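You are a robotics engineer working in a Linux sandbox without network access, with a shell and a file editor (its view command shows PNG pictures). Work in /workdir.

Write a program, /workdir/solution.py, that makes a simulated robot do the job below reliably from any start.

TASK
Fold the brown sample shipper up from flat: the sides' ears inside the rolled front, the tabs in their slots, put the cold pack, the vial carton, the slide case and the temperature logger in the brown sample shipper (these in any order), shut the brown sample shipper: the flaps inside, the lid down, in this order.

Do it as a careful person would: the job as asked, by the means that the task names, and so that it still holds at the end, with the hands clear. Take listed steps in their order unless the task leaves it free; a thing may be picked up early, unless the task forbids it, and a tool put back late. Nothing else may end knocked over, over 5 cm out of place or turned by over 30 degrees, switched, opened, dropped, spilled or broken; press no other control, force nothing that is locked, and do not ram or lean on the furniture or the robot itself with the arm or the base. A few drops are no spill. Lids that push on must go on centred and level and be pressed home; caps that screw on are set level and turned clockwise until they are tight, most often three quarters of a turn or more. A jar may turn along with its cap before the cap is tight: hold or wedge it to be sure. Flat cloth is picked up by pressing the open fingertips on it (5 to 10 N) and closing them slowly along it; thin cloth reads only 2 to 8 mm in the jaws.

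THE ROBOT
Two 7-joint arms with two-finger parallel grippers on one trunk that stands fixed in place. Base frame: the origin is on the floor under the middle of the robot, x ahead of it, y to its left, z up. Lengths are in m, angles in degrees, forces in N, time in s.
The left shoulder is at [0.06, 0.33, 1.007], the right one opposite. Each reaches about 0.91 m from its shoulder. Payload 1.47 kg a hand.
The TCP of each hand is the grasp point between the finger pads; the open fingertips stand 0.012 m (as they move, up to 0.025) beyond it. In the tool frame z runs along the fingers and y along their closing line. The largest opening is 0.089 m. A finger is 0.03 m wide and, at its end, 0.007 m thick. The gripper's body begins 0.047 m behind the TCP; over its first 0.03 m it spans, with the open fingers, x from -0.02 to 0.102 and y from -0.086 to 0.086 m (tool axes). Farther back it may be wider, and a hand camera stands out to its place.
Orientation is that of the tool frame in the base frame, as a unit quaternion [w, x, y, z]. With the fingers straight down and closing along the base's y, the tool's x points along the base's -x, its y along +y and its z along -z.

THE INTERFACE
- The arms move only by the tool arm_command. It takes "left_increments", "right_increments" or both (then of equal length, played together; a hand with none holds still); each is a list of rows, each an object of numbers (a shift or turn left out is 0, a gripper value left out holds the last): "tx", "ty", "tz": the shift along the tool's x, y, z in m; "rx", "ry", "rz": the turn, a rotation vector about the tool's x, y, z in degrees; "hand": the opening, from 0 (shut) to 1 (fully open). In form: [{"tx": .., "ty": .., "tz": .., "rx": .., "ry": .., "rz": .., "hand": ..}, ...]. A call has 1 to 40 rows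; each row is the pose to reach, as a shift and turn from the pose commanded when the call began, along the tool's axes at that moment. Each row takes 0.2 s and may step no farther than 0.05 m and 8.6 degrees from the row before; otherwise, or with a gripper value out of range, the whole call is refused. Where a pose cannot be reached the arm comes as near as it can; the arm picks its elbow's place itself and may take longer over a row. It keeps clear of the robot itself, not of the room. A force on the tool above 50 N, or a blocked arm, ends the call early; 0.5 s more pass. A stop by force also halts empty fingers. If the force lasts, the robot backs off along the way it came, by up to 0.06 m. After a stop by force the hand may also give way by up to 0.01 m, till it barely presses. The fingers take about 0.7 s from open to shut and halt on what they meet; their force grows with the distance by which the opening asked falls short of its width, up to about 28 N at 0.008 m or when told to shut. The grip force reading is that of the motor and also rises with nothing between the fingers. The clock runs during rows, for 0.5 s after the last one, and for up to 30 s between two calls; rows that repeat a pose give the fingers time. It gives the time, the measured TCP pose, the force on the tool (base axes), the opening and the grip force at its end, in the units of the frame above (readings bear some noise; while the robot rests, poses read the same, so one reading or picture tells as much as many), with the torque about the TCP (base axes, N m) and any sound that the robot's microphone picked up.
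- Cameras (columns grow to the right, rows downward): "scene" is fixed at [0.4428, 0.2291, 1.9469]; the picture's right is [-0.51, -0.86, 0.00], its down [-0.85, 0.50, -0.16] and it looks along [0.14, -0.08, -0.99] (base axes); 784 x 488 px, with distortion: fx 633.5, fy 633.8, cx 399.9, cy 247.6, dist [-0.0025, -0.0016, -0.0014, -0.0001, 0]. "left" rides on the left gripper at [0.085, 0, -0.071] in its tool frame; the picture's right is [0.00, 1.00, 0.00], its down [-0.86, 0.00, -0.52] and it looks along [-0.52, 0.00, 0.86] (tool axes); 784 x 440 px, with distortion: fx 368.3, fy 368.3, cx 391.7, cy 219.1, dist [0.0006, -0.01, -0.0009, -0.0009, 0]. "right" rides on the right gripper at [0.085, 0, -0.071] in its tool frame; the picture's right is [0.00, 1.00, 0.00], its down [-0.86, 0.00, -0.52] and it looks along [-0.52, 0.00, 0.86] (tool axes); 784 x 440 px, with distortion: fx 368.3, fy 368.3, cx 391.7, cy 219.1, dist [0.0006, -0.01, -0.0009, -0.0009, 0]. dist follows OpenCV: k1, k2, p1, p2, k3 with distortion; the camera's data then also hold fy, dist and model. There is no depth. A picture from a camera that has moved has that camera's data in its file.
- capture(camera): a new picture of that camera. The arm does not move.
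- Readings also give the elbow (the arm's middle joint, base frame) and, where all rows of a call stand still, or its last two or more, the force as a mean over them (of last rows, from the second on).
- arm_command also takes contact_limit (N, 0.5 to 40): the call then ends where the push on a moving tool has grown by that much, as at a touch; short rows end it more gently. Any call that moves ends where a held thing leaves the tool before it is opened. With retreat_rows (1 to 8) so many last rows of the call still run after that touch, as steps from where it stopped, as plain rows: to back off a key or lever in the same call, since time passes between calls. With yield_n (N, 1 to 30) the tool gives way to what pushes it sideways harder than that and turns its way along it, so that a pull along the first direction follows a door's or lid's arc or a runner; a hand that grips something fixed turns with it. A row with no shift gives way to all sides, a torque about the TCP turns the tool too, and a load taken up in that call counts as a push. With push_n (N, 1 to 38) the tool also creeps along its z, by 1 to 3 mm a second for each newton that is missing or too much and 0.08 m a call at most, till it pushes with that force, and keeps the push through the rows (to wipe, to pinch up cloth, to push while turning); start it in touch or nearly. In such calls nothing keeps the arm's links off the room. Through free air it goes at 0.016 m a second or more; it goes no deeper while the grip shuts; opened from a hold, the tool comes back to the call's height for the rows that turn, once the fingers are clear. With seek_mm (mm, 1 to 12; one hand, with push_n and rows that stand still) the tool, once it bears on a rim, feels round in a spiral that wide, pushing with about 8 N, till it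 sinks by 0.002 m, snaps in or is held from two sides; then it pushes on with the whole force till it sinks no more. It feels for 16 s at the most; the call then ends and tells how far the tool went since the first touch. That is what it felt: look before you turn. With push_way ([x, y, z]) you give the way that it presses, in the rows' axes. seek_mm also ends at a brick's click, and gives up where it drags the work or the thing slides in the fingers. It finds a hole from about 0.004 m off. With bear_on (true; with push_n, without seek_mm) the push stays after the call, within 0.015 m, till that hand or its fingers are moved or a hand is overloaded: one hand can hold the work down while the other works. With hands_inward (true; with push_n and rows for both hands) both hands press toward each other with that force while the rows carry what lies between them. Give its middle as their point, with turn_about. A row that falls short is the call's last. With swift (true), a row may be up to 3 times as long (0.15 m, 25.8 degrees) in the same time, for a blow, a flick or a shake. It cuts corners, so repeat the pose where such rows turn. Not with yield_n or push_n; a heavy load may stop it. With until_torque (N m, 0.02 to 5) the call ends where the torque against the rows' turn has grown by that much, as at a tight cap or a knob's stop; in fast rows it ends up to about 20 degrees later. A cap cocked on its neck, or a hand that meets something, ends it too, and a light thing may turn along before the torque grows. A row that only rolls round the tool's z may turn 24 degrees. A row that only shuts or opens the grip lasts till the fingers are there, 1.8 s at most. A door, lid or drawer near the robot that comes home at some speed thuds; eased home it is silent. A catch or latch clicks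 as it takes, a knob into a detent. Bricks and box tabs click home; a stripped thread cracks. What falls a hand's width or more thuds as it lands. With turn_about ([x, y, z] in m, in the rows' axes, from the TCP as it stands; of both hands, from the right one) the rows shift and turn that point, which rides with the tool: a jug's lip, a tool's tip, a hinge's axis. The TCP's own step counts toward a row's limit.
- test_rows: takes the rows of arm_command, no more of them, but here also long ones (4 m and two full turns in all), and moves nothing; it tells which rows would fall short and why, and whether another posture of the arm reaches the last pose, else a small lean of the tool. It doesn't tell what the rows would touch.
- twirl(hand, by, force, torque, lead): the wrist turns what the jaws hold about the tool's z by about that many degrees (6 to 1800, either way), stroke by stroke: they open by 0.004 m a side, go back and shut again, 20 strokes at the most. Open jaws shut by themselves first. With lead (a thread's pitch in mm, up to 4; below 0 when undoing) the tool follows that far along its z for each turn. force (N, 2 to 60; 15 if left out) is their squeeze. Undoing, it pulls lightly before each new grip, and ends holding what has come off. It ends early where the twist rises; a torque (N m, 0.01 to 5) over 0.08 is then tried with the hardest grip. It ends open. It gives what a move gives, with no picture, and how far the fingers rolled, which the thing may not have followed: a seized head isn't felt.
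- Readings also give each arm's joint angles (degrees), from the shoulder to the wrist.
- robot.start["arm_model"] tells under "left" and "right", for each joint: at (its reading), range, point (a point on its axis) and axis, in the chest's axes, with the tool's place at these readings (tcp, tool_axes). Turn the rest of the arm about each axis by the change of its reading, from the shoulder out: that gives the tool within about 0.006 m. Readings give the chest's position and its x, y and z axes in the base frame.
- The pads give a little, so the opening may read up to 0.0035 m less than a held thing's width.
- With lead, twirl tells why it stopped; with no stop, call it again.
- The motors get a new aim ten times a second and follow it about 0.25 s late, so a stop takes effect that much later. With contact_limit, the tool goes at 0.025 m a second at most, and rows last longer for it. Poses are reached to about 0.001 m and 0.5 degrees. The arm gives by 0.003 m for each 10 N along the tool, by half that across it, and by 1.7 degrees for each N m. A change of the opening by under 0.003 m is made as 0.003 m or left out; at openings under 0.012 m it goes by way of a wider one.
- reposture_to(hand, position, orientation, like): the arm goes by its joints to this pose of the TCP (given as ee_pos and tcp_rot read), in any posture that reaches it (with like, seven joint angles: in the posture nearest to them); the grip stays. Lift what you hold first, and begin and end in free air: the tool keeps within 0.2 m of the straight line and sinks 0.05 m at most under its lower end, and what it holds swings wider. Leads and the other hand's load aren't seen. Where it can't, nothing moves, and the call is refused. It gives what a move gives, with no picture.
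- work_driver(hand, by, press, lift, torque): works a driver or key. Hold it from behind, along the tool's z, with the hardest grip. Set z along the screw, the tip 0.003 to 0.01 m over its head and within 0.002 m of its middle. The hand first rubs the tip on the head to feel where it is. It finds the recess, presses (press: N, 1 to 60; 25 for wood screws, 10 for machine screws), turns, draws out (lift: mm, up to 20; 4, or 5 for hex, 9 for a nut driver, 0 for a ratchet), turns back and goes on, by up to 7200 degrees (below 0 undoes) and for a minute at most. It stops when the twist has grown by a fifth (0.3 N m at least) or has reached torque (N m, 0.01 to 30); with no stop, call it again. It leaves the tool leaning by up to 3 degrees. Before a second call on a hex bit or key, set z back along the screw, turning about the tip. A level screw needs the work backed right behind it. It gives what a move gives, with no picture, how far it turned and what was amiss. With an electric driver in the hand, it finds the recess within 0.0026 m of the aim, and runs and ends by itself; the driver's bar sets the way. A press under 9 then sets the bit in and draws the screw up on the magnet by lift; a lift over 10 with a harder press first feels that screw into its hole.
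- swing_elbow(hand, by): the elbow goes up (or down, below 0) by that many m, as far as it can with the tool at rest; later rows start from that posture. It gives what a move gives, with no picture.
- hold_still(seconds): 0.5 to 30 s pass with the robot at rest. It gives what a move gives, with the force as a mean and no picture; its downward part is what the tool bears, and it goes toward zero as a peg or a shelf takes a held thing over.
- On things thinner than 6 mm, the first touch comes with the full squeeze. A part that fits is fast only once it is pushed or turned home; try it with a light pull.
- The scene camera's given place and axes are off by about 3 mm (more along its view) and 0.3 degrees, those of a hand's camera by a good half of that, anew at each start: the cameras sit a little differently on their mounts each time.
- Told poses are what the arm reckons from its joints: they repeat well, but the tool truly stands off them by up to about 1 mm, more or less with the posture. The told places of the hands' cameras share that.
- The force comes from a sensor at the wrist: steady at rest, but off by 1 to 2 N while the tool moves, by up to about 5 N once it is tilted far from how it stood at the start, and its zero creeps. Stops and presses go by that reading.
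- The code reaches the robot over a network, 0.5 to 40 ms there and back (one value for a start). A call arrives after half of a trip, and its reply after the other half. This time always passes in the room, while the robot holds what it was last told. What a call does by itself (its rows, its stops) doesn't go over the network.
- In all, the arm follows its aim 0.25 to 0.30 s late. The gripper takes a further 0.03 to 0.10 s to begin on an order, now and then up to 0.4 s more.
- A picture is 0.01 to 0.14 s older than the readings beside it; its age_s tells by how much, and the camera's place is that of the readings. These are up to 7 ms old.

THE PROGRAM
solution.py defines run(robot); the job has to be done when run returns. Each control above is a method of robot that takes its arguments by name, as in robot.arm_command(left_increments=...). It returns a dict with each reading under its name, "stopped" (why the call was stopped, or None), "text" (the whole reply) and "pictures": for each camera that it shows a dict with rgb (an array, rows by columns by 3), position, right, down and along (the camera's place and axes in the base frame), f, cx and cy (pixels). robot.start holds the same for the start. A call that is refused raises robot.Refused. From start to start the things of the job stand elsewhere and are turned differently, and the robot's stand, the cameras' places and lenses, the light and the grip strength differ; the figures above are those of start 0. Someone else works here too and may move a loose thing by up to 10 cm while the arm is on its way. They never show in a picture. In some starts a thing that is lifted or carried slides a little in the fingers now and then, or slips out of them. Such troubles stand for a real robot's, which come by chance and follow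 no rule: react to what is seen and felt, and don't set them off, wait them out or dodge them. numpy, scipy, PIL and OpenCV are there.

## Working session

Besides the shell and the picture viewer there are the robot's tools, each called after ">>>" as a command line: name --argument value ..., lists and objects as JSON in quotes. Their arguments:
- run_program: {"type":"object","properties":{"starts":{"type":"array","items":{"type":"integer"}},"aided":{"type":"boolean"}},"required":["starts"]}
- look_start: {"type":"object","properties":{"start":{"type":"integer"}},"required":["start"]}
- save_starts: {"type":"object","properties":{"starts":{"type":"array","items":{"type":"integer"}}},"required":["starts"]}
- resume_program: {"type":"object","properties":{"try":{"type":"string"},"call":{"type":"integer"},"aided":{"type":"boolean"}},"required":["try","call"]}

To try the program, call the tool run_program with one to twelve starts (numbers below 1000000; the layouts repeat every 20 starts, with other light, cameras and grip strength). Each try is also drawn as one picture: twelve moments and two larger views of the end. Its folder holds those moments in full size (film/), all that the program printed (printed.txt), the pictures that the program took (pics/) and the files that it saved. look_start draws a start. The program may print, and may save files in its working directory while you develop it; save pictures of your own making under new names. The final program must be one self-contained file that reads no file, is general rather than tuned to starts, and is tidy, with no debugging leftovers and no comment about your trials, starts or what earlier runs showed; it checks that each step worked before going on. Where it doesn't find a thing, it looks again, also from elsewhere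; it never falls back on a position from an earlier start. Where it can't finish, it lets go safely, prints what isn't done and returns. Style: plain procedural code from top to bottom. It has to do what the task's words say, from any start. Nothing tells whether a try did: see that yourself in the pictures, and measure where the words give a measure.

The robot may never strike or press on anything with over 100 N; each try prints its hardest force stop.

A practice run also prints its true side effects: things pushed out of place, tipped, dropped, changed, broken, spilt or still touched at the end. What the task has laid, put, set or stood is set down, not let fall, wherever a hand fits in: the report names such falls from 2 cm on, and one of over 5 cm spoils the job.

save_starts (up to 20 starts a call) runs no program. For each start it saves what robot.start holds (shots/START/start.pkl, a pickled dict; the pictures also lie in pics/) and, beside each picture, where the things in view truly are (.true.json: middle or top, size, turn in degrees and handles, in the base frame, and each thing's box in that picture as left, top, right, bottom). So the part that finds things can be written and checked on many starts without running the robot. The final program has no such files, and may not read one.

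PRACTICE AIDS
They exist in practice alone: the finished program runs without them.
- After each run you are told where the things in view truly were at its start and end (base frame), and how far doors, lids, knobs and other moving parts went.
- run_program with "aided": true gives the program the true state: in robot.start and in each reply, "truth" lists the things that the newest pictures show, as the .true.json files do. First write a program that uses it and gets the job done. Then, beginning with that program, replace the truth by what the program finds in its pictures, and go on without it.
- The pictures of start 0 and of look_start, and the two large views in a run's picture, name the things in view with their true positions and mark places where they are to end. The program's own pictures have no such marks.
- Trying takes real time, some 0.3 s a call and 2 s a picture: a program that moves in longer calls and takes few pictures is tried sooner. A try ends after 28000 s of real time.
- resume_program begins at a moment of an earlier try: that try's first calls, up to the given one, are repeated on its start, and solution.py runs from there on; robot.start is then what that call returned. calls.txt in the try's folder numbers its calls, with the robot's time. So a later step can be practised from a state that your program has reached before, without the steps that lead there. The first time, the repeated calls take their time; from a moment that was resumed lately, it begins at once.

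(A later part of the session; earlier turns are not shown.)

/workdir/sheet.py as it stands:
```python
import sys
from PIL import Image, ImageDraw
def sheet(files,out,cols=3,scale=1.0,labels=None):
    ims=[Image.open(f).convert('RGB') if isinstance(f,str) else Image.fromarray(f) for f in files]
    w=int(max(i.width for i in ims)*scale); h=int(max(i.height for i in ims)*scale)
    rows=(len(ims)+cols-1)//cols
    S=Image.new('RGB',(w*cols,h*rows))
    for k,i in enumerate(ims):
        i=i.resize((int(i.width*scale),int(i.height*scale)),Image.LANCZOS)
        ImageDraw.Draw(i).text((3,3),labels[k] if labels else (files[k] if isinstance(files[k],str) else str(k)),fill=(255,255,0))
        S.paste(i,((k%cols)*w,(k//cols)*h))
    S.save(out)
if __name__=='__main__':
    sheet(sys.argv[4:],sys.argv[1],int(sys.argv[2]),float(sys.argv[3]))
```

View /workdir/v/s.png

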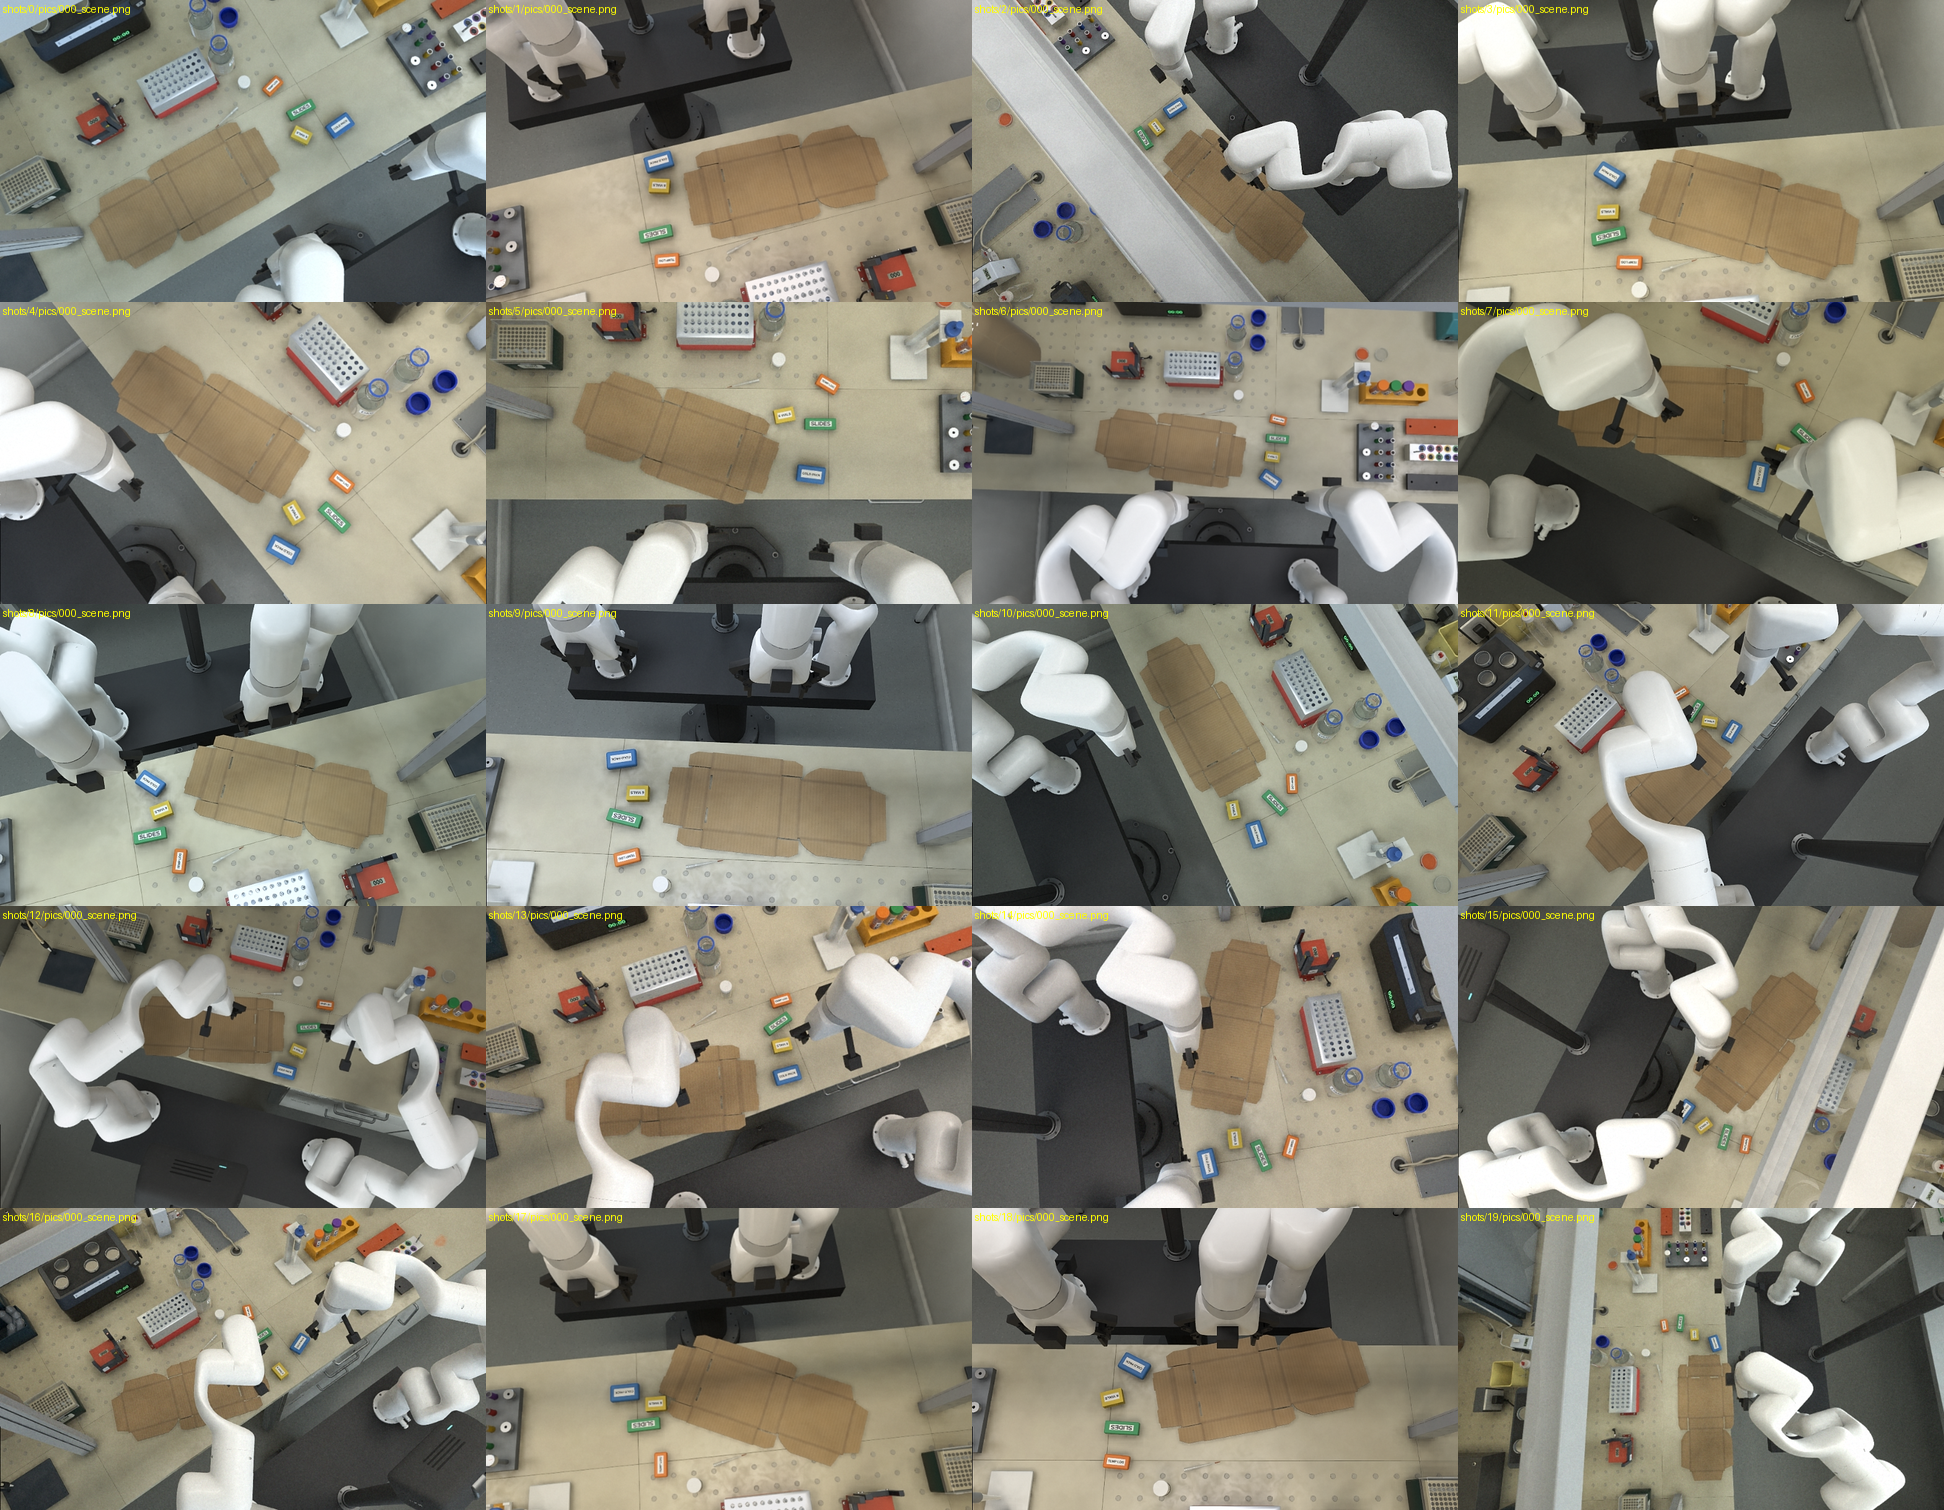

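```bash
cd /workdir; cat > lib0.py <<'E'
import numpy as np, cv2, json
from scipy.spatial.transform import Rotation as Rot
np.set_printoptions(precision=4, suppress=True, linewidth=200)
S = {}
def quat_R(q): return Rot.from_quat([q[1], q[2], q[3], q[0]]).as_matrix()
def R_quat(R):
    q = Rot.from_matrix(R).as_quat(); return [float(q[3]), float(q[0]), float(q[1]), float(q[2])]
def rot(axis, deg):
    a = np.array(axis, float); return Rot.from_rotvec(a / np.linalg.norm(a) * np.radians(deg)).as_matrix()
X, Y, Z = np.eye(3)
DOWN = np.diag([-1.0, 1.0, -1.0])
def measured(h):
    r = S['last']; return np.array(r[h + '_ee_pos'], float), quat_R(r[h + '_tcp_rot'])
def init(robot):
    S['robot'] = robot; S['last'] = robot.start; S['cmd'] = {}; S['truth'] = {}
    for h in ('left', 'right'):
        S['cmd'][h] = measured(h)
    note(robot.start)
def note(r):
    S['last'] = r
    t = r.get('truth')
    if t:
        for th in (t['things'] if isinstance(t, dict) else t):
            S['truth'][th['name']] = th
def interp(a, b, t):
    rv = Rot.from_matrix(a[1].T @ b[1]).as_rotvec()
    return a[0] + (b[0] - a[0]) * t, a[1] @ Rot.from_rotvec(rv * t).as_matrix()
def nrows(a, b, step, turn):
    return max(np.linalg.norm(b[0] - a[0]) / step, np.degrees(Rot.from_matrix(a[1].T @ b[1]).magnitude()) / turn)
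def move(left=None, right=None, step=0.04, turn=8.0, **kw):
    ways = {h: (w if isinstance(w, list) else [w]) for h, w in (('left', left), ('right', right)) if w is not None}
    n = max(len(w) for w in ways.values())
    rows = {h: [] for h in ways}; cur = {h: S['cmd'][h] for h in ways}
    for i in range(n):
        tg = {h: (w[i] if i < len(w) else w[-1]) for h, w in ways.items()}
        tg = {h: (np.array(t[0], float), t[1], t[2] if len(t) > 2 else None) for h, t in tg.items()}
        k = int(np.ceil(max(1, max(nrows(cur[h], tg[h], step, turn) for h in ways) - 1e-6)))
        for h in ways:
            for j in range(1, k + 1):
                rows[h].append(interp(cur[h], tg[h], j / k) + (tg[h][2],))
            cur[h] = tg[h]
    tot = len(next(iter(rows.values())))
    for s in range(0, tot, 40):
        args = {}
        for h in ways:
            p0, R0 = S['cmd'][h]; out = []
            for p, R, g in rows[h][s:s + 40]:
                t = R0.T @ (p - p0); rv = np.degrees(Rot.from_matrix(R0.T @ R).as_rotvec())
                d = dict(zip(('tx', 'ty', 'tz', 'rx', 'ry', 'rz'), map(float, list(t) + list(rv))))
                if g is not None: d['hand'] = float(g)
                out.append(d)
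            args[h + '_increments'] = out
        r = S['robot'].arm_command(**args, **kw); note(r)
        for h in ways: S['cmd'][h] = rows[h][s:s + 40][-1][:2]
        if r['stopped'] or 'push_n' in kw or 'yield_n' in kw:
            for h in ways: S['cmd'][h] = measured(h)
        if r['stopped']:
            print('STOP', r['stopped']); break
    return r
def cap(c):
    r = S['robot'].capture(camera=c); note(r); return r['pictures'][c]
def show(tag=''):
    r = S['last']
    print(tag, 't=%.1f' % r['t'])
    for h in ('left', 'right'):
        p, R = measured(h); c = S['cmd'][h]
        print('  ', h, p, 'err', (p - c[0]) * 1000, '%.1f' % np.degrees(Rot.from_matrix(R.T @ c[1]).magnitude()), 'F', r[h + '_ft_force'], 'w', r[h + '_grip_width'], 'q', r[h + '_joint angles'])
def angles():
    return {n[21:]: t['now'] for n, t in S['truth'].items() if 'shipper' in n and 'now' in t}
E
cat > e1.py <<'E'
def run(robot):
    init(robot)
    print(type(robot.start['truth']), robot.start['truth'])
    c = np.array(S['truth']['brown sample shipper']['centre'])
    Rl = rot(Y, 31.2) @ DOWN   # camera straight down
    print(Rl @ np.array([-0.52,0,0.86]))
    move(right=([0.35,-0.35,1.2], DOWN))
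    for dy, hgt in ((0.07,0.42),(-0.11,0.2),(0.1,0.2),(0.25,0.2)):
        cam = c + [0.04, dy, hgt]
        r = move(left=(cam - Rl @ np.array([0.085,0,-0.071]), Rl, 1)); show()
        print(r['text']); print(r.keys(), r['pictures'].keys())
        p = cap('left'); print(S['last']['truth'])
    move(left=([0.45,0.1,1.1], DOWN, 0))
    Rr = np.array([[0,0,1],[1,0,0],[0,1,0]],float).T
    Rr = rot(X,90) @ rot(Z,-90) @ DOWN
    Rr = rot(X,59) @ rot(Z,90) @ DOWN
    print(Rr)
    move(right=([0.45,-0.1,1.08], Rr, 1)); show()
    cap('right')
    move(left=([0.45,0.1,1.1], rot(Z,-90)@DOWN, 0))
    cap('right')
    move(left=([0.45,0.1,1.1], rot(Z,-90)@DOWN, 1))
    cap('right'); show()
    cap('left')
E
cat lib0.py e1.py > solution.py
```

```text
(no output)
```

>>> run_program --starts '[19]' --aided true

```text
start 19: the program crashed; ended at 23 s after 16 calls; force stops 0; side effects: none; picture: runs/002_start19/film.png
truly, at the start (base frame, m): brown sample shipper middle [0.465, 0.198, 0.851], turned 0.0 degrees; cold pack middle [0.414, -0.04, 0.858], turned -74.0 degrees; brown sample shipper inside top [0.465, 0.2, 0.853], turned 0.0 degrees; vial carton middle [0.506, -0.083, 0.861], turned -88.0 degrees; slide case middle [0.571, -0.143, 0.858], turned -96.0 degrees; temperature logger middle [0.645, -0.132, 0.858], turned -81.0 degrees; brown sample shipper left side middle [0.366, 0.198, 0.851], turned to -0.0 degrees (shut 90.0, open 0.0); brown sample shipper inner wall middle [0.465, 0.033, 0.851], turned to 0.0 degrees (shut 90.0, open 0.0); brown sample shipper left front ear middle [0.366, 0.081, 0.851], turned to -0.0 degrees (shut 90.0, open 0.0); brown sample shipper wall top middle [0.465, 0.058, 0.851], turned to 0.0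 degrees (shut 90.0, open 0.0); brown sample shipper left back ear middle [0.366, 0.312, 0.851], turned to 0.0 degrees (shut 90.0, open 0.0); brown sample shipper front wall middle [0.465, 0.084, 0.851], turned to -0.0 degrees (shut 90.0, open 0.0); brown sample shipper back wall middle [0.465, 0.313, 0.851], turned to -0.0 degrees (shut 90.0, open 0.0); brown sample shipper right side middle [0.564, 0.198, 0.851], turned to 0.0 degrees (shut 90.0, open 0.0); brown sample shipper right front ear middle [0.564, 0.082, 0.851], turned to -0.0 degrees (shut 90.0, open 0.0); brown sample shipper left lid wing middle [0.375, 0.424, 0.851], turned to 0.0 degrees (shut 90.0, open 0.0)
truly, at the end (base frame, m): brown sample shipper middle [0.465, 0.198, 0.851], turned 0.0 degrees; cold pack middle [0.414, -0.04, 0.858], turned -74.0 degrees; brown sample shipper inside top [0.465, 0.2, 0.853], turned 0.0 degrees; vial carton middle [0.506, -0.083, 0.861], turned -88.0 degrees; slide case middle [0.571, -0.143, 0.858], turned -96.0 degrees; temperature logger middle [0.645, -0.132, 0.858], turned -81.0 degrees; brown sample shipper front wall middle [0.465, 0.084, 0.851], turned to -0.0 degrees (shut 90.0, open 0.0); brown sample shipper wall top middle [0.465, 0.058, 0.851], turned to 0.0 degrees (shut 90.0, open 0.0); brown sample shipper left front ear middle [0.366, 0.081, 0.851], turned to -0.0 degrees (shut 90.0, open 0.0); brown sample shipper inner wall middle [0.465, 0.033, 0.851], turned to 0.0 degrees (shut 90.0, open 0.0); brown sample shipper left side middle [0.366, 0.198, 0.851], turned to -0.0 degrees (shut 90.0, open 0.0); brown sample shipper right front ear middle [0.564, 0.082, 0.851], turned to -0.0 degrees (shut 90.0, open 0.0); brown sample shipper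 right side middle [0.564, 0.198, 0.851], turned to 0.0 degrees (shut 90.0, open 0.0); brown sample shipper back wall middle [0.465, 0.313, 0.851], turned to -0.0 degrees (shut 90.0, open 0.0); brown sample shipper left back ear middle [0.366, 0.312, 0.851], turned to 0.0 degrees (shut 90.0, open 0.0); used pipette tip middle [0.667, 0.093, 0.853], turned -160.0 degrees
truly, parts that move: brown sample shipper left side turns from 90 (shut) to 0 (open) degrees: -0 at the start, -0 to -0 on the way, -0 at the end; brown sample shipper inner wall turns from 90 (shut) to 0 (open) degrees: 0 at the start, 0 to 0 on the way, 0 at the end; brown sample shipper left front ear turns from 90 (shut) to 0 (open) degrees: -0 at the start, -0 to -0 on the way, -0 at the end; brown sample shipper wall top turns from 90 (shut) to 0 (open) degrees: 0 at the start, 0 to 0 on the way, 0 at the end; brown sample shipper left back ear turns from 90 (shut) to 0 (open) degrees: 0 at the start, 0 to 0 on the way, 0 at the end; brown sample shipper front wall turns from 90 (shut) to 0 (open) degrees: -0 at the start, -0 to -0 on the way, -0 at the end; brown sample shipper back wall turns from 90 (shut) to 0 (open) degrees: -0 at the start, -0 to -0 on the way, -0 at the end; brown sample shipper right side turns from 90 (shut) to 0 (open) degrees: 0 at the start, 0 to 0 on the way, 0 at the end
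 'shut_open': [90.0, 0.0]}, {'name': 'brown sample shipper lid flap', 'centre': [0.465, 0.526, 0.851], 'handles': [[0.465, 0.537, 0.851]], 'moves': 'turns', 'axis': [1.0, 0.0, 0.0], 'pivot': [0.465, 0.508, 0.851], 'now': 0.0, 'shut_open': [90.0, 0.0]}, {'name': 'brown sample shipper right back ear', 'centre': [0.564, 0.312, 0.851], 'handles': [[0.56, 0.331, 0.851]], 'moves': 'turns', 'axis': [1.0, 0.0, 0.0], 'pivot': [0.565, 0.287, 0.851], 'now': 0.0, 'shut_open': [90.0, 0.0]}, {'name': 'brown sample shipper back wall', 'centre': [0.465, 0.313, 0.851], 'moves': 'turns', 'axis': [1.0, 0.0, 0.0], 'pivot': [0.465, 0.29, 0.851], 'now': -0.0, 'shut_open': [90.0, 0.0]}, {'name': 'brown sample shipper left lid wing', 'centre': [0.375, 0.424, 0.851], 'handles': [[0.364, 0.434, 0.851]], 'moves': 'turns', 'axis': [0.0, 1.0, 0.0], 'pivot': [0.393, 0.422, 0.851], 'now': 0.0, 'shut_open': [90.0, 0.0]}, {'name': 'brown sample shipper left back ear', 'centre': [0.366, 0.312, 0.851], 'handles': [[0.375, 0.331, 0.851]], 'moves': 'turns', 'axis': [1.0, 0.0, 0.0], 'pivot': [0.365, 0.286, 0.851], 'now': 0.0, 'shut_open': [90.0, 0.0]}, {'name': 'brown sample shipper right side', 'centre': [0.564, 0.198, 0.851], 'moves': 'turns', 'axis': [0.0, -1.0, 0.0], 'pivot': [0.541, 0.198, 0.851], 'now': 0.0, 'shut_open': [90.0, 0.0]}, {'name': 'tip box lid', 'centre': [0.745, 0.632, 0.95], 'handles': [[0.696, 0.632, 0.922]], 'moves': 'turns', 'axis': [0.0, 1.0, 0.0], 'pivot': [0.796, 0.632, 0.927], 'now': -0.0, 'shut_open': [0.0, 115.0]}, {'name': 'tip box', 'centre': [0.746, 0.632, 0.895], 'size': [0.128, 0.092, 0.09], 'yaw': -90.0, 'tilt': 0, 'foot_top_z': [0.85, 0.94]}]
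[[-0.     -1.      0.    ]
 [-0.515   0.      0.8572]
 [-0.8572  0.     -0.515 ]]
 t=16.3
   left [0.4267 0.0863 1.0923] err [-23.3 -13.7  -7.7] 4.6 F [0.0, -0.4, -0.1] w 0.0 q [-37.1, -24.4, 58.1, 108.0, 19.4, 81.3, -162.8]
   right [ 0.4313 -0.1429  1.1022] err [-18.7 -42.9  22.2] 19.0 F [0.6, -0.1, 0.1] w 0.0888 q [127.3, -115.8, -39.8, 131.0, -71.2, 94.0, -175.4]
Traceback (most recent call last):
  File "solution.py", line 92, in run
    cap('right'); show()
                  ~~~~^^
  File "solution.py", line 64, in show
    print(tag, 't=%.1f' % r['t'])
                          ~^^^^^
KeyError: 't'
```

```bash
cd /workdir; ls runs/002_start19 runs/002_start19/*/; cat runs/002_start19/calls.txt; cut -c1-900 runs/002_start19/printed.txt | head -60
```

```text
runs/002_start19:
calls.txt
film
film.png
pics
printed.txt
solution.py

runs/002_start19/film/:
00_0s.png
01_0s.png
02_6s.png
03_6s.png
04_6s.png
05_13s.png
06_13s.png
07_20s.png
08_20s.png
09_20s.png
10_23s.png
11_23s.png

runs/002_start19/pics/:
000_left.json
000_left.png
000_right.json
000_right.png
000_scene.json
000_scene.png
003_left.json
003_left.png
006_left.json
006_left.png
008_left.json
008_left.png
010_left.json
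010_left.png
014_right.json
014_right.png
017_right.json
017_right.png
019_right.json
019_right.png
1 1.8 s arm_command
2 3.9 s arm_command
3 4.0 s capture
4 6.3 s arm_command
5 6.4 s capture
6 8.9 s arm_command
7 9.0 s capture
8 10.5 s arm_command
9 10.6 s capture
10 13.2 s arm_command
11 16.3 s arm_command
12 16.3 s capture
13 20.4 s arm_command
14 20.5 s capture
15 22.7 s arm_command
16 22.7 s capture
<class 'list'> [{'name': 'brown sample shipper', 'centre': [0.465, 0.198, 0.851], 'size': [0.153, 0.183, 0.003], 'yaw': 0.0, 'tilt': 0, 'foot_top_z': [0.85, 0.853]}, {'name': 'cold pack', 'centre': [0.414, -0.04, 0.858], 'size': [0.075, 0.045, 0.017], 'yaw': -74.0, 'tilt': 0, 'foot_top_z': [0.85, 0.867]}, {'name': 'brown sample shipper inside', 'top': [0.465, 0.2, 0.853], 'size': [0.126, 0.146], 'yaw': 0.0}, {'name': 'vial carton', 'centre': [0.506, -0.083, 0.861], 'size': [0.052, 0.036, 0.022], 'yaw': -88.0, 'tilt': 0, 'foot_top_z': [0.85, 0.872]}, {'name': 'slide case', 'centre': [0.571, -0.143, 0.858], 'size': [0.082, 0.03, 0.017], 'yaw': -96.0, 'tilt': 0, 'foot_top_z': [0.85, 0.867]}, {'name': 'temperature logger', 'centre': [0.645, -0.132, 0.858], 'size': [0.06, 0.032, 0.016], 'yaw': -81.0, 'tilt': 0, 'foot_top_z': [0.85, 0.866]}, {'name': 'brown sample shipper left side', 'centre':
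[-0.0007  0.     -1.005 ]
 t=3.9
   left [0.5122 0.2547 1.166 ] err [-28.726  -13.3     -0.2368] 4.6 F [-0.2, -1.3, -0.3] w 0.0888 q [9.8, 42.1, -12.2, 19.8, 13.2, 144.9, -172.2]
   right [ 0.3499 -0.3492  1.1997] err [-0.1  0.8 -0.3] 0.1 F [0.3, -0.1, 0.1] w 0.0888 q [50.4, -37.9, -29.4, 104.4, -18.5, 108.8, -159.7]
t: 3.9
left_ee_pos: [0.5122, 0.2547, 1.166]
left_tcp_rot: [-0.23, 0.0, 0.973, 0.0]
left_ft_force: [-0.2, -1.3, -0.3]
left_wrist_torque: [0.19, -0.03, -0.08]
left_grip_width: 0.0888
left_gripper_force: 0.0
left_joint angles: [9.8, 42.1, -12.2, 19.8, 13.2, 144.9, -172.2]
left_elbow: [0.293, 0.3008, 1.19]
left hand out of reach, approached as far as the arm can: row 6 (row 6: the arm is stretched; short by 0.032 m and 5.0 degrees)
right_ee_pos: [0.3499, -0.3492, 1.1997]
right_tcp_rot: [0.0, 0.0, 1.0, 0.001]
right_ft_force: [0.3, -0.1, 0.1]
right_wrist_torque: [0.03, 0.04, 0.0]
right_grip_width: 0.0888
right_gripper_force: 0.0
right_joint angles: [50.4, -37.9, -29.4, 104.4, -18.5, 108.8, -159.7]
right_elbow: [-0.0121, -0.4571, 1.266]
left joints allow a turn about the tool's z of: [0.0, -350.0]
chest position: [-0.0001, 0.0002, 1.0069]
chest axes: [[1.0, 0.0001, 0.0], [-0.0001, 1.0, 0.0], [0.0, 0.0, 1.0]]
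dict_keys(['stopped', 'text', 't', 'left_ee_pos', 'left_tcp_rot', 'left_ft_force', 'left_wrist_torque', 'left_grip_width', 'left_gripper_force', 'left_joint angles', 'left_elbow', 'left hand out of reach, approached as far as the arm can', 'right_ee_pos', 'right_tcp_rot', 'right_ft_force', 'right_wrist_torque', 'right_grip_width', 'right_gripper_force', 'right_joint angles', 'right_elbow', "left joints allow a turn about the tool's z of", 'chest position', 'chest axes', 'truth', 'pictures']) dict_keys([])
[{'name': 'brown sample shipper', 'centre': [0.465, 0.198, 0.851], 'size': [0.153, 0.183, 0.003], 'yaw': 0.0, 'tilt': 0, 'foot_top_z': [0.85, 0.853]}, {'name': 'cold pack', 'centre': [0.414, -0.04, 0.858], 'size': [0.075, 0.045, 0.017], 'yaw': -74.0, 'tilt': 0, 'foot_top_z': [0.85, 0.867]}, {'name': 'brown sample shipper inside', 'top': [0.465, 0.2, 0.853], 'size': [0.126, 0.146], 'yaw': 0.0}, {'name': 'vial carton', 'centre': [0.506, -0.083, 0.861], 'size': [0.052, 0.036, 0.022], 'yaw': -88.0, 'tilt': 0, 'foot_top_z': [0.85, 0.872]}, {'name': 'slide case', 'centre': [0.571, -0.143, 0.858], 'size': [0.082, 0.03, 0.017], 'yaw': -96.0, 'tilt': 0, 'foot_top_z': [0.85, 0.867]}, {'name': 'temperature logger', 'centre': [0.645, -0.132, 0.858], 'size': [0.06, 0.032, 0.016], 'yaw': -81.0, 'tilt': 0, 'foot_top_z': [0.85, 0.866]}, {'name': 'brown sample shipper back wall', 'centre': [0.465, 0.313,
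 t=6.3
   left [0.5298 0.0742 0.9475] err [-11.126  -13.8      1.2632] 4.5 F [-0.2, -1.8, 0.5] w 0.0888 q [24.9, 36.0, -2.0, 69.0, 11.3, 99.7, -157.5]
   right [ 0.3497 -0.3491  1.1997] err [-0.3  0.9 -0.3] 0.1 F [0.4, 0.2, -0.2] w 0.0888 q [50.5, -37.9, -29.4, 104.4, -18.5, 108.8, -159.7]
t: 6.3
left_ee_pos: [0.5298, 0.0742, 0.9475]
left_tcp_rot: [-0.231, 0.0, 0.973, 0.001]
left_ft_force: [-0.2, -1.8, 0.5]
left_wrist_torque: [0.25, -0.06, -0.08]
left_grip_width: 0.0888
left_gripper_force: 0.0
left_joint angles: [24.9, 36.0, -2.0, 69.0, 11.3, 99.7, -157.5]
left_elbow: [0.2553, 0.2411, 1.2129]
right_ee_pos: [0.3497, -0.3491, 1.1997]
right_tcp_rot: [0.0, 0.0, 1.0, 0.001]
right_ft_force: [0.4, 0.2, -0.2]
right_wrist_torque: [-0.03, 0.06, -0.01]
right_grip_width: 0.0888
right_gripper_force: 0.0
right_joint angles: [50.5, -37.9, -29.4, 104.4, -18.5, 108.8, -159.7]
right_elbow: [-0.0121, -0.4571, 1.266]
left joints allow a turn about the tool's z of: [20.0, -350.0]
chest position: [-0.0002, 0.0001, 1.0069]
chest axes: [[1.0, 0.0, 0.0001], [0.0, 1.0, 0.0], [-0.0001, 0.0, 1.0]]
dict_keys(['stopped', 'text', 't', 'left_ee_pos', 'left_tcp_rot', 'left_ft_force', 'left_wrist_torque', 'left_grip_width', 'left_gripper_force', 'left_joint angles', 'left_elbow', 'right_ee_pos', 'right_tcp_rot', 'right_ft_force', 'right_wrist_torque', 'right_grip_width', 'right_gripper_force', 'right_joint angles', 'right_elbow', "left joints allow a turn about the tool's z of", 'chest position', 'chest axes', 'truth', 'pictures']) dict_keys([])
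[{'name': 'brown sample shipper', 'centre': [0.465, 0.198, 0.851], 'size': [0.153, 0.183, 0.003], 'yaw': 0.0, 'tilt': 0, 'foot_top_z': [0.85, 0.853]}, {'name': 'cold pack', 'centre': [0.414, -0.04, 0.858], 'size': [0.075, 0.045, 0.017], 'yaw': -74.0, 'tilt': 0, 'foot_top_z': [0.85, 0.867]}, {'name': 'brown sample shipper inside', 'top': [0.465, 0.2, 0.853], 'size': [0.126, 0.146], 'yaw': 0.0}, {'name': 'vial carton', 'centre': [0.506, -0.083, 0.861], 'size': [0.052, 0.036, 0.022], 'yaw': -88.0, 'tilt': 0, 'foot_top_z': [0.85, 0.872]}, {'name': 'slide case', 'centre': [0.571, -0.143, 0.858], 'size': [0.082, 0.03, 0.017], 'yaw': -96.0, 'tilt': 0, 'foot_top_z': [0.85, 0.867]}, {'name': 'temperature logger', 'centre': [0.645, -0.132, 0.858], 'size': [0.06, 0.032, 0.016], 'yaw': -81.0, 'tilt': 0, 'foot_top_z': [0.85, 0.866]}, {'name': 'brown sample shipper right front ear', 'centre': [0.564, 
 t=8.9
   left [0.5292 0.2833 0.9463] err [-11.726  -14.7      0.0632] 4.6 F [-0.3, -1.5, -0.1] w 0.0888 q [2.8, 23.9, 2.2, 87.4, 1.3, 95.2, -175.2]
   right [ 0.3498 -0.3497  1.1995] err [-0.2  0.3 -0.5] 0.1 F [0.5, -0.5, -0.5] w 0.0888 q [50.4, -37.9, -29.4, 104.4, -18.5, 108.8, -159.8]
t: 8.9
left_ee_pos: [0.5292, 0.2833, 0.9463]
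left_tcp_rot: [-0.23, 0.0, 0.973, 0.001]
left_ft_force: [-0.3, -1.5, -0.1]
```

View /workdir/runs/002_start19/film.png

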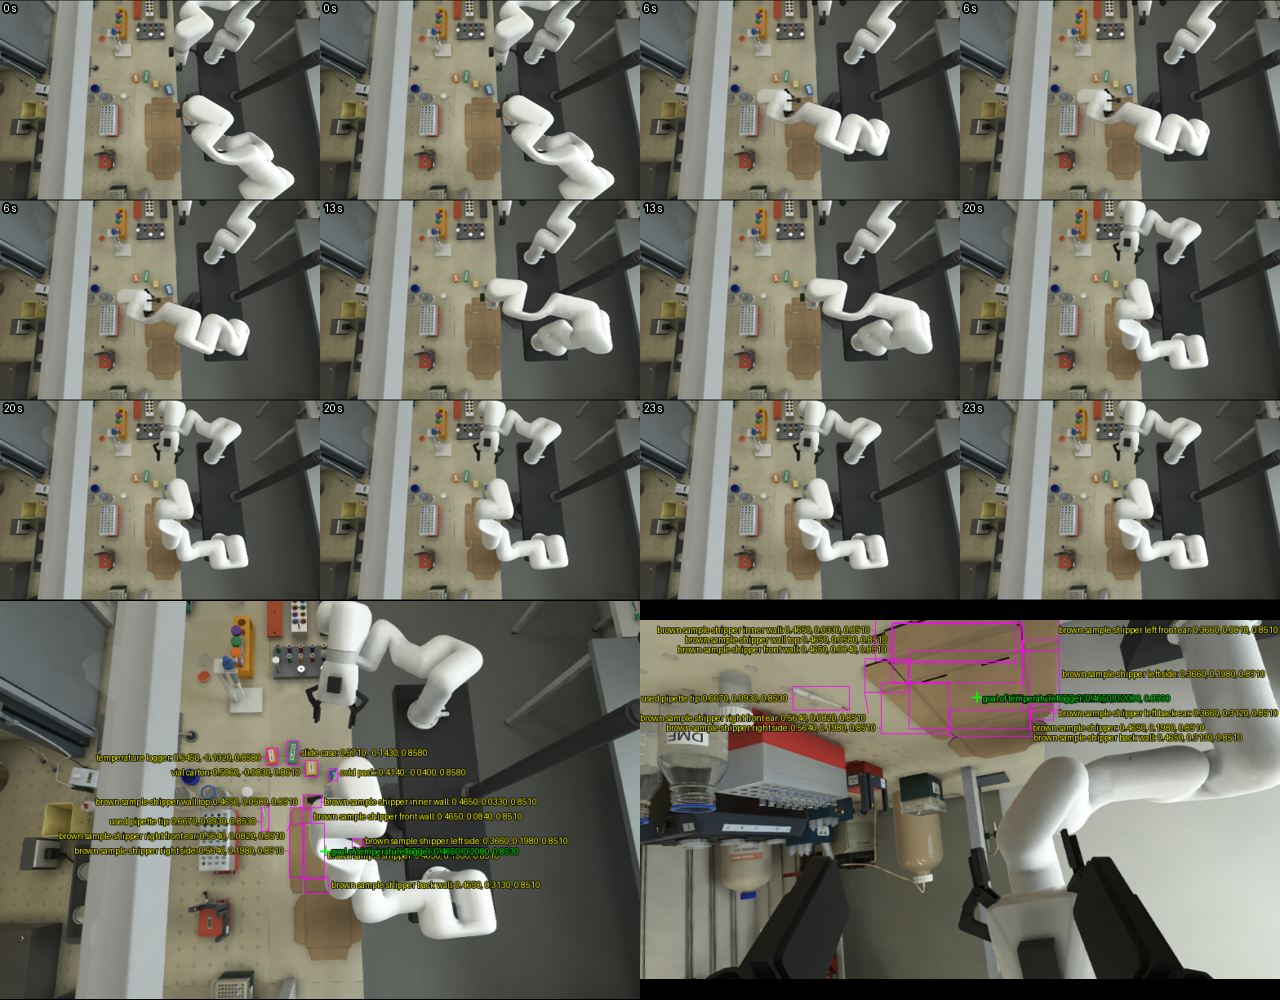

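```bash
cd /workdir; P=runs/002_start19/pics; python3 sheet.py v/s.png 2 1.2 $P/003_left.png $P/006_left.png $P/008_left.png $P/010_left.png $P/014_right.png $P/017_right.png; head -1 runs/002_start19/printed.txt | python3 -c "
import sys,ast
s=sys.stdin.read(); T=ast.literal_eval(s[s.index('['):])
for t in T: print({k:v for k,v in t.items() if k not in('moves','shut_open','tilt')})
"
```

```text
{'name': 'brown sample shipper', 'centre': [0.465, 0.198, 0.851], 'size': [0.153, 0.183, 0.003], 'yaw': 0.0, 'foot_top_z': [0.85, 0.853]}
{'name': 'cold pack', 'centre': [0.414, -0.04, 0.858], 'size': [0.075, 0.045, 0.017], 'yaw': -74.0, 'foot_top_z': [0.85, 0.867]}
{'name': 'brown sample shipper inside', 'top': [0.465, 0.2, 0.853], 'size': [0.126, 0.146], 'yaw': 0.0}
{'name': 'vial carton', 'centre': [0.506, -0.083, 0.861], 'size': [0.052, 0.036, 0.022], 'yaw': -88.0, 'foot_top_z': [0.85, 0.872]}
{'name': 'slide case', 'centre': [0.571, -0.143, 0.858], 'size': [0.082, 0.03, 0.017], 'yaw': -96.0, 'foot_top_z': [0.85, 0.867]}
{'name': 'temperature logger', 'centre': [0.645, -0.132, 0.858], 'size': [0.06, 0.032, 0.016], 'yaw': -81.0, 'foot_top_z': [0.85, 0.866]}
{'name': 'brown sample shipper left side', 'centre': [0.366, 0.198, 0.851], 'axis': [0.0, 1.0, 0.0], 'pivot': [0.388, 0.198, 0.851], 'now': -0.0}
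{'name': 'brown sample shipper inner wall', 'centre': [0.465, 0.033, 0.851], 'handles': [[0.465, 0.019, 0.851]], 'axis': [-1.0, 0.0, 0.0], 'pivot': [0.465, 0.055, 0.851], 'now': 0.0}
{'name': 'brown sample shipper left front ear', 'centre': [0.366, 0.081, 0.851], 'handles': [[0.375, 0.059, 0.851]], 'axis': [-1.0, 0.0, 0.0], 'pivot': [0.365, 0.11, 0.851], 'now': -0.0}
{'name': 'brown sample shipper wall top', 'centre': [0.465, 0.058, 0.851], 'axis': [-1.0, 0.0, 0.0], 'pivot': [0.465, 0.062, 0.851], 'now': 0.0}
{'name': 'brown sample shipper left back ear', 'centre': [0.366, 0.312, 0.851], 'handles': [[0.375, 0.331, 0.851]], 'axis': [1.0, 0.0, 0.0], 'pivot': [0.365, 0.286, 0.851], 'now': 0.0}
{'name': 'brown sample shipper front wall', 'centre': [0.465, 0.084, 0.851], 'axis': [-1.0, 0.0, 0.0], 'pivot': [0.465, 0.107, 0.851], 'now': -0.0}
{'name': 'brown sample shipper back wall', 'centre': [0.465, 0.313, 0.851], 'axis': [1.0, 0.0, 0.0], 'pivot': [0.465, 0.29, 0.851], 'now': -0.0}
{'name': 'brown sample shipper right side', 'centre': [0.564, 0.198, 0.851], 'axis': [0.0, -1.0, 0.0], 'pivot': [0.541, 0.198, 0.851], 'now': 0.0}
{'name': 'brown sample shipper right front ear', 'centre': [0.564, 0.082, 0.851], 'handles': [[0.56, 0.059, 0.851]], 'axis': [-1.0, 0.0, 0.0], 'pivot': [0.565, 0.11, 0.851], 'now': -0.0}
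{'name': 'brown sample shipper left lid wing', 'centre': [0.375, 0.424, 0.851], 'handles': [[0.364, 0.434, 0.851]], 'axis': [0.0, 1.0, 0.0], 'pivot': [0.393, 0.422, 0.851], 'now': 0.0}
```

View /workdir/v/s.png

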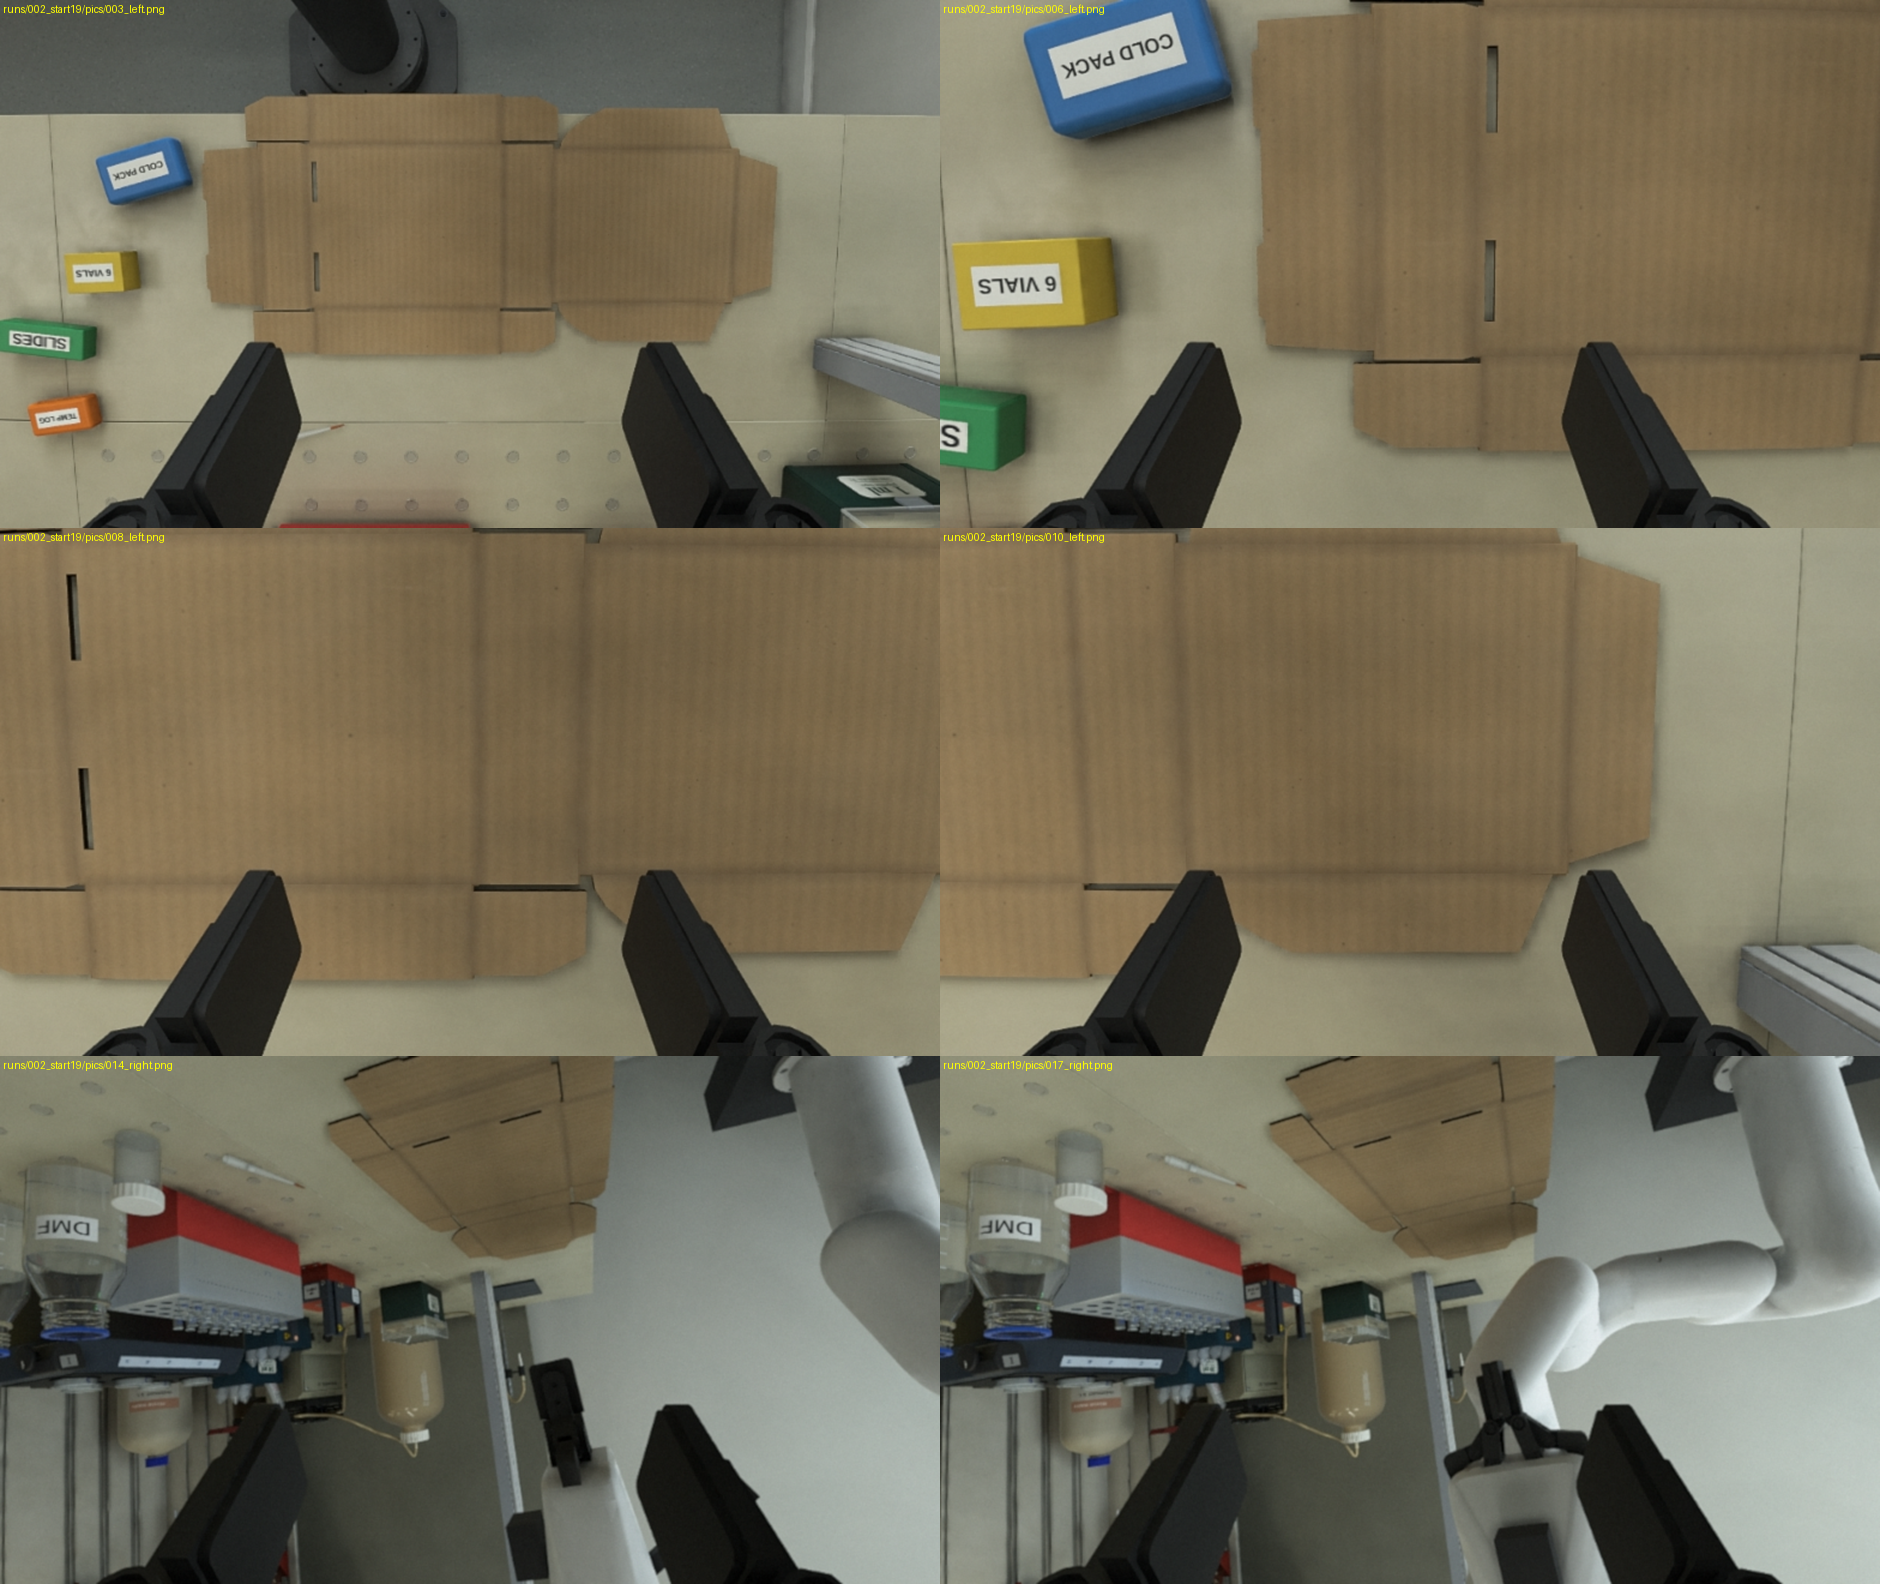

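```bash
cd /workdir; cat > dev.py <<'E'
import numpy as np, cv2, json, pickle
from PIL import Image
def load(f):
    c=json.load(open(f.replace('.png','.json'))); c['rgb']=np.array(Image.open(f).convert('RGB')); return c
def project(c,P):
    d=np.asarray(P,float)-np.array(c['position'])
    z=d@np.array(c['along']); x=d@np.array(c['right'])/z; y=d@np.array(c['down'])/z
    k1,k2,p1,p2,k3=c.get('dist',[0]*5); r2=x*x+y*y; r2=np.minimum(r2,4); g=1+k1*r2+k2*r2*r2+k3*r2**3
    u=x*g+2*p1*x*y+p2*(r2+2*x*x); v=y*g+p1*(r2+2*y*y)+2*p2*x*y
    u=np.where(z>0.01,u,1e3)
    return np.stack([c['f']*u+c['cx'],c.get('fy',c['f'])*v+c['cy']],-1)
def ortho(c,o,yaw,z,ur,vr,res):
    # rows: u (box x) downward; columns: v (box y) to the right
    u=np.arange(ur[0],ur[1],res); v=np.arange(vr[0],vr[1],res)
    U,V=np.meshgrid(u,v,indexing='ij'); a=np.radians(yaw)
    P=np.stack([o[0]+U*np.cos(a)-V*np.sin(a),o[1]+U*np.sin(a)+V*np.cos(a),np.full(U.shape,z)],-1)
    px=project(c,P).astype(np.float32)
    return cv2.remap(c['rgb'],px[...,0],px[...,1],cv2.INTER_CUBIC)
def grid(im,ur,vr,res,stepm=0.02):
    im=im.copy()
    for u in np.arange(np.ceil(ur[0]/stepm)*stepm,ur[1],stepm):
        r=int(round((u-ur[0])/res)); im[r:r+1,::4]=(0,0,255); cv2.putText(im,'%d'%round(u*1000),(2,r-2),0,0.4,(255,255,0))
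    for v in np.arange(np.ceil(vr[0]/stepm)*stepm,vr[1],stepm):
        r=int(round((v-vr[0])/res)); im[::4,r:r+1]=(0,0,255); cv2.putText(im,'%d'%round(v*1000),(r+2,12),0,0.4,(255,255,0))
    return im
def truth(i):
    T={}
    for c in ['scene','left','right']:
        for t in json.load(open(f'shots/{i}/pics/000_{c}.true.json'))['things']: T[t['name']]=t
    return T
def start(i): return pickle.load(open(f'shots/{i}/start.pkl','rb'))
E
python3 -c "
from dev import *
P='runs/002_start19/pics/'
ur=(-0.14,0.14); vr=(-0.21,0.37); res=0.0003
a=ortho(load(P+'003_left.png'),(0.465,0.198),0,0.853,ur,vr,res)
Image.fromarray(grid(a,ur,vr,res)).save('v/a.png')
ims=[ortho(load(P+f'{k}_left.png'),(0.465,0.198),0,0.853,ur,vr,res) for k in ('006','008','010')]
b=ims[0].copy(); b[:,650:]=ims[1][:,650:]; b[:,1350:]=ims[2][:,1350:]
Image.fromarray(grid(b,ur,vr,res)).save('v/b.png')
"
```

```text
(no output)
```

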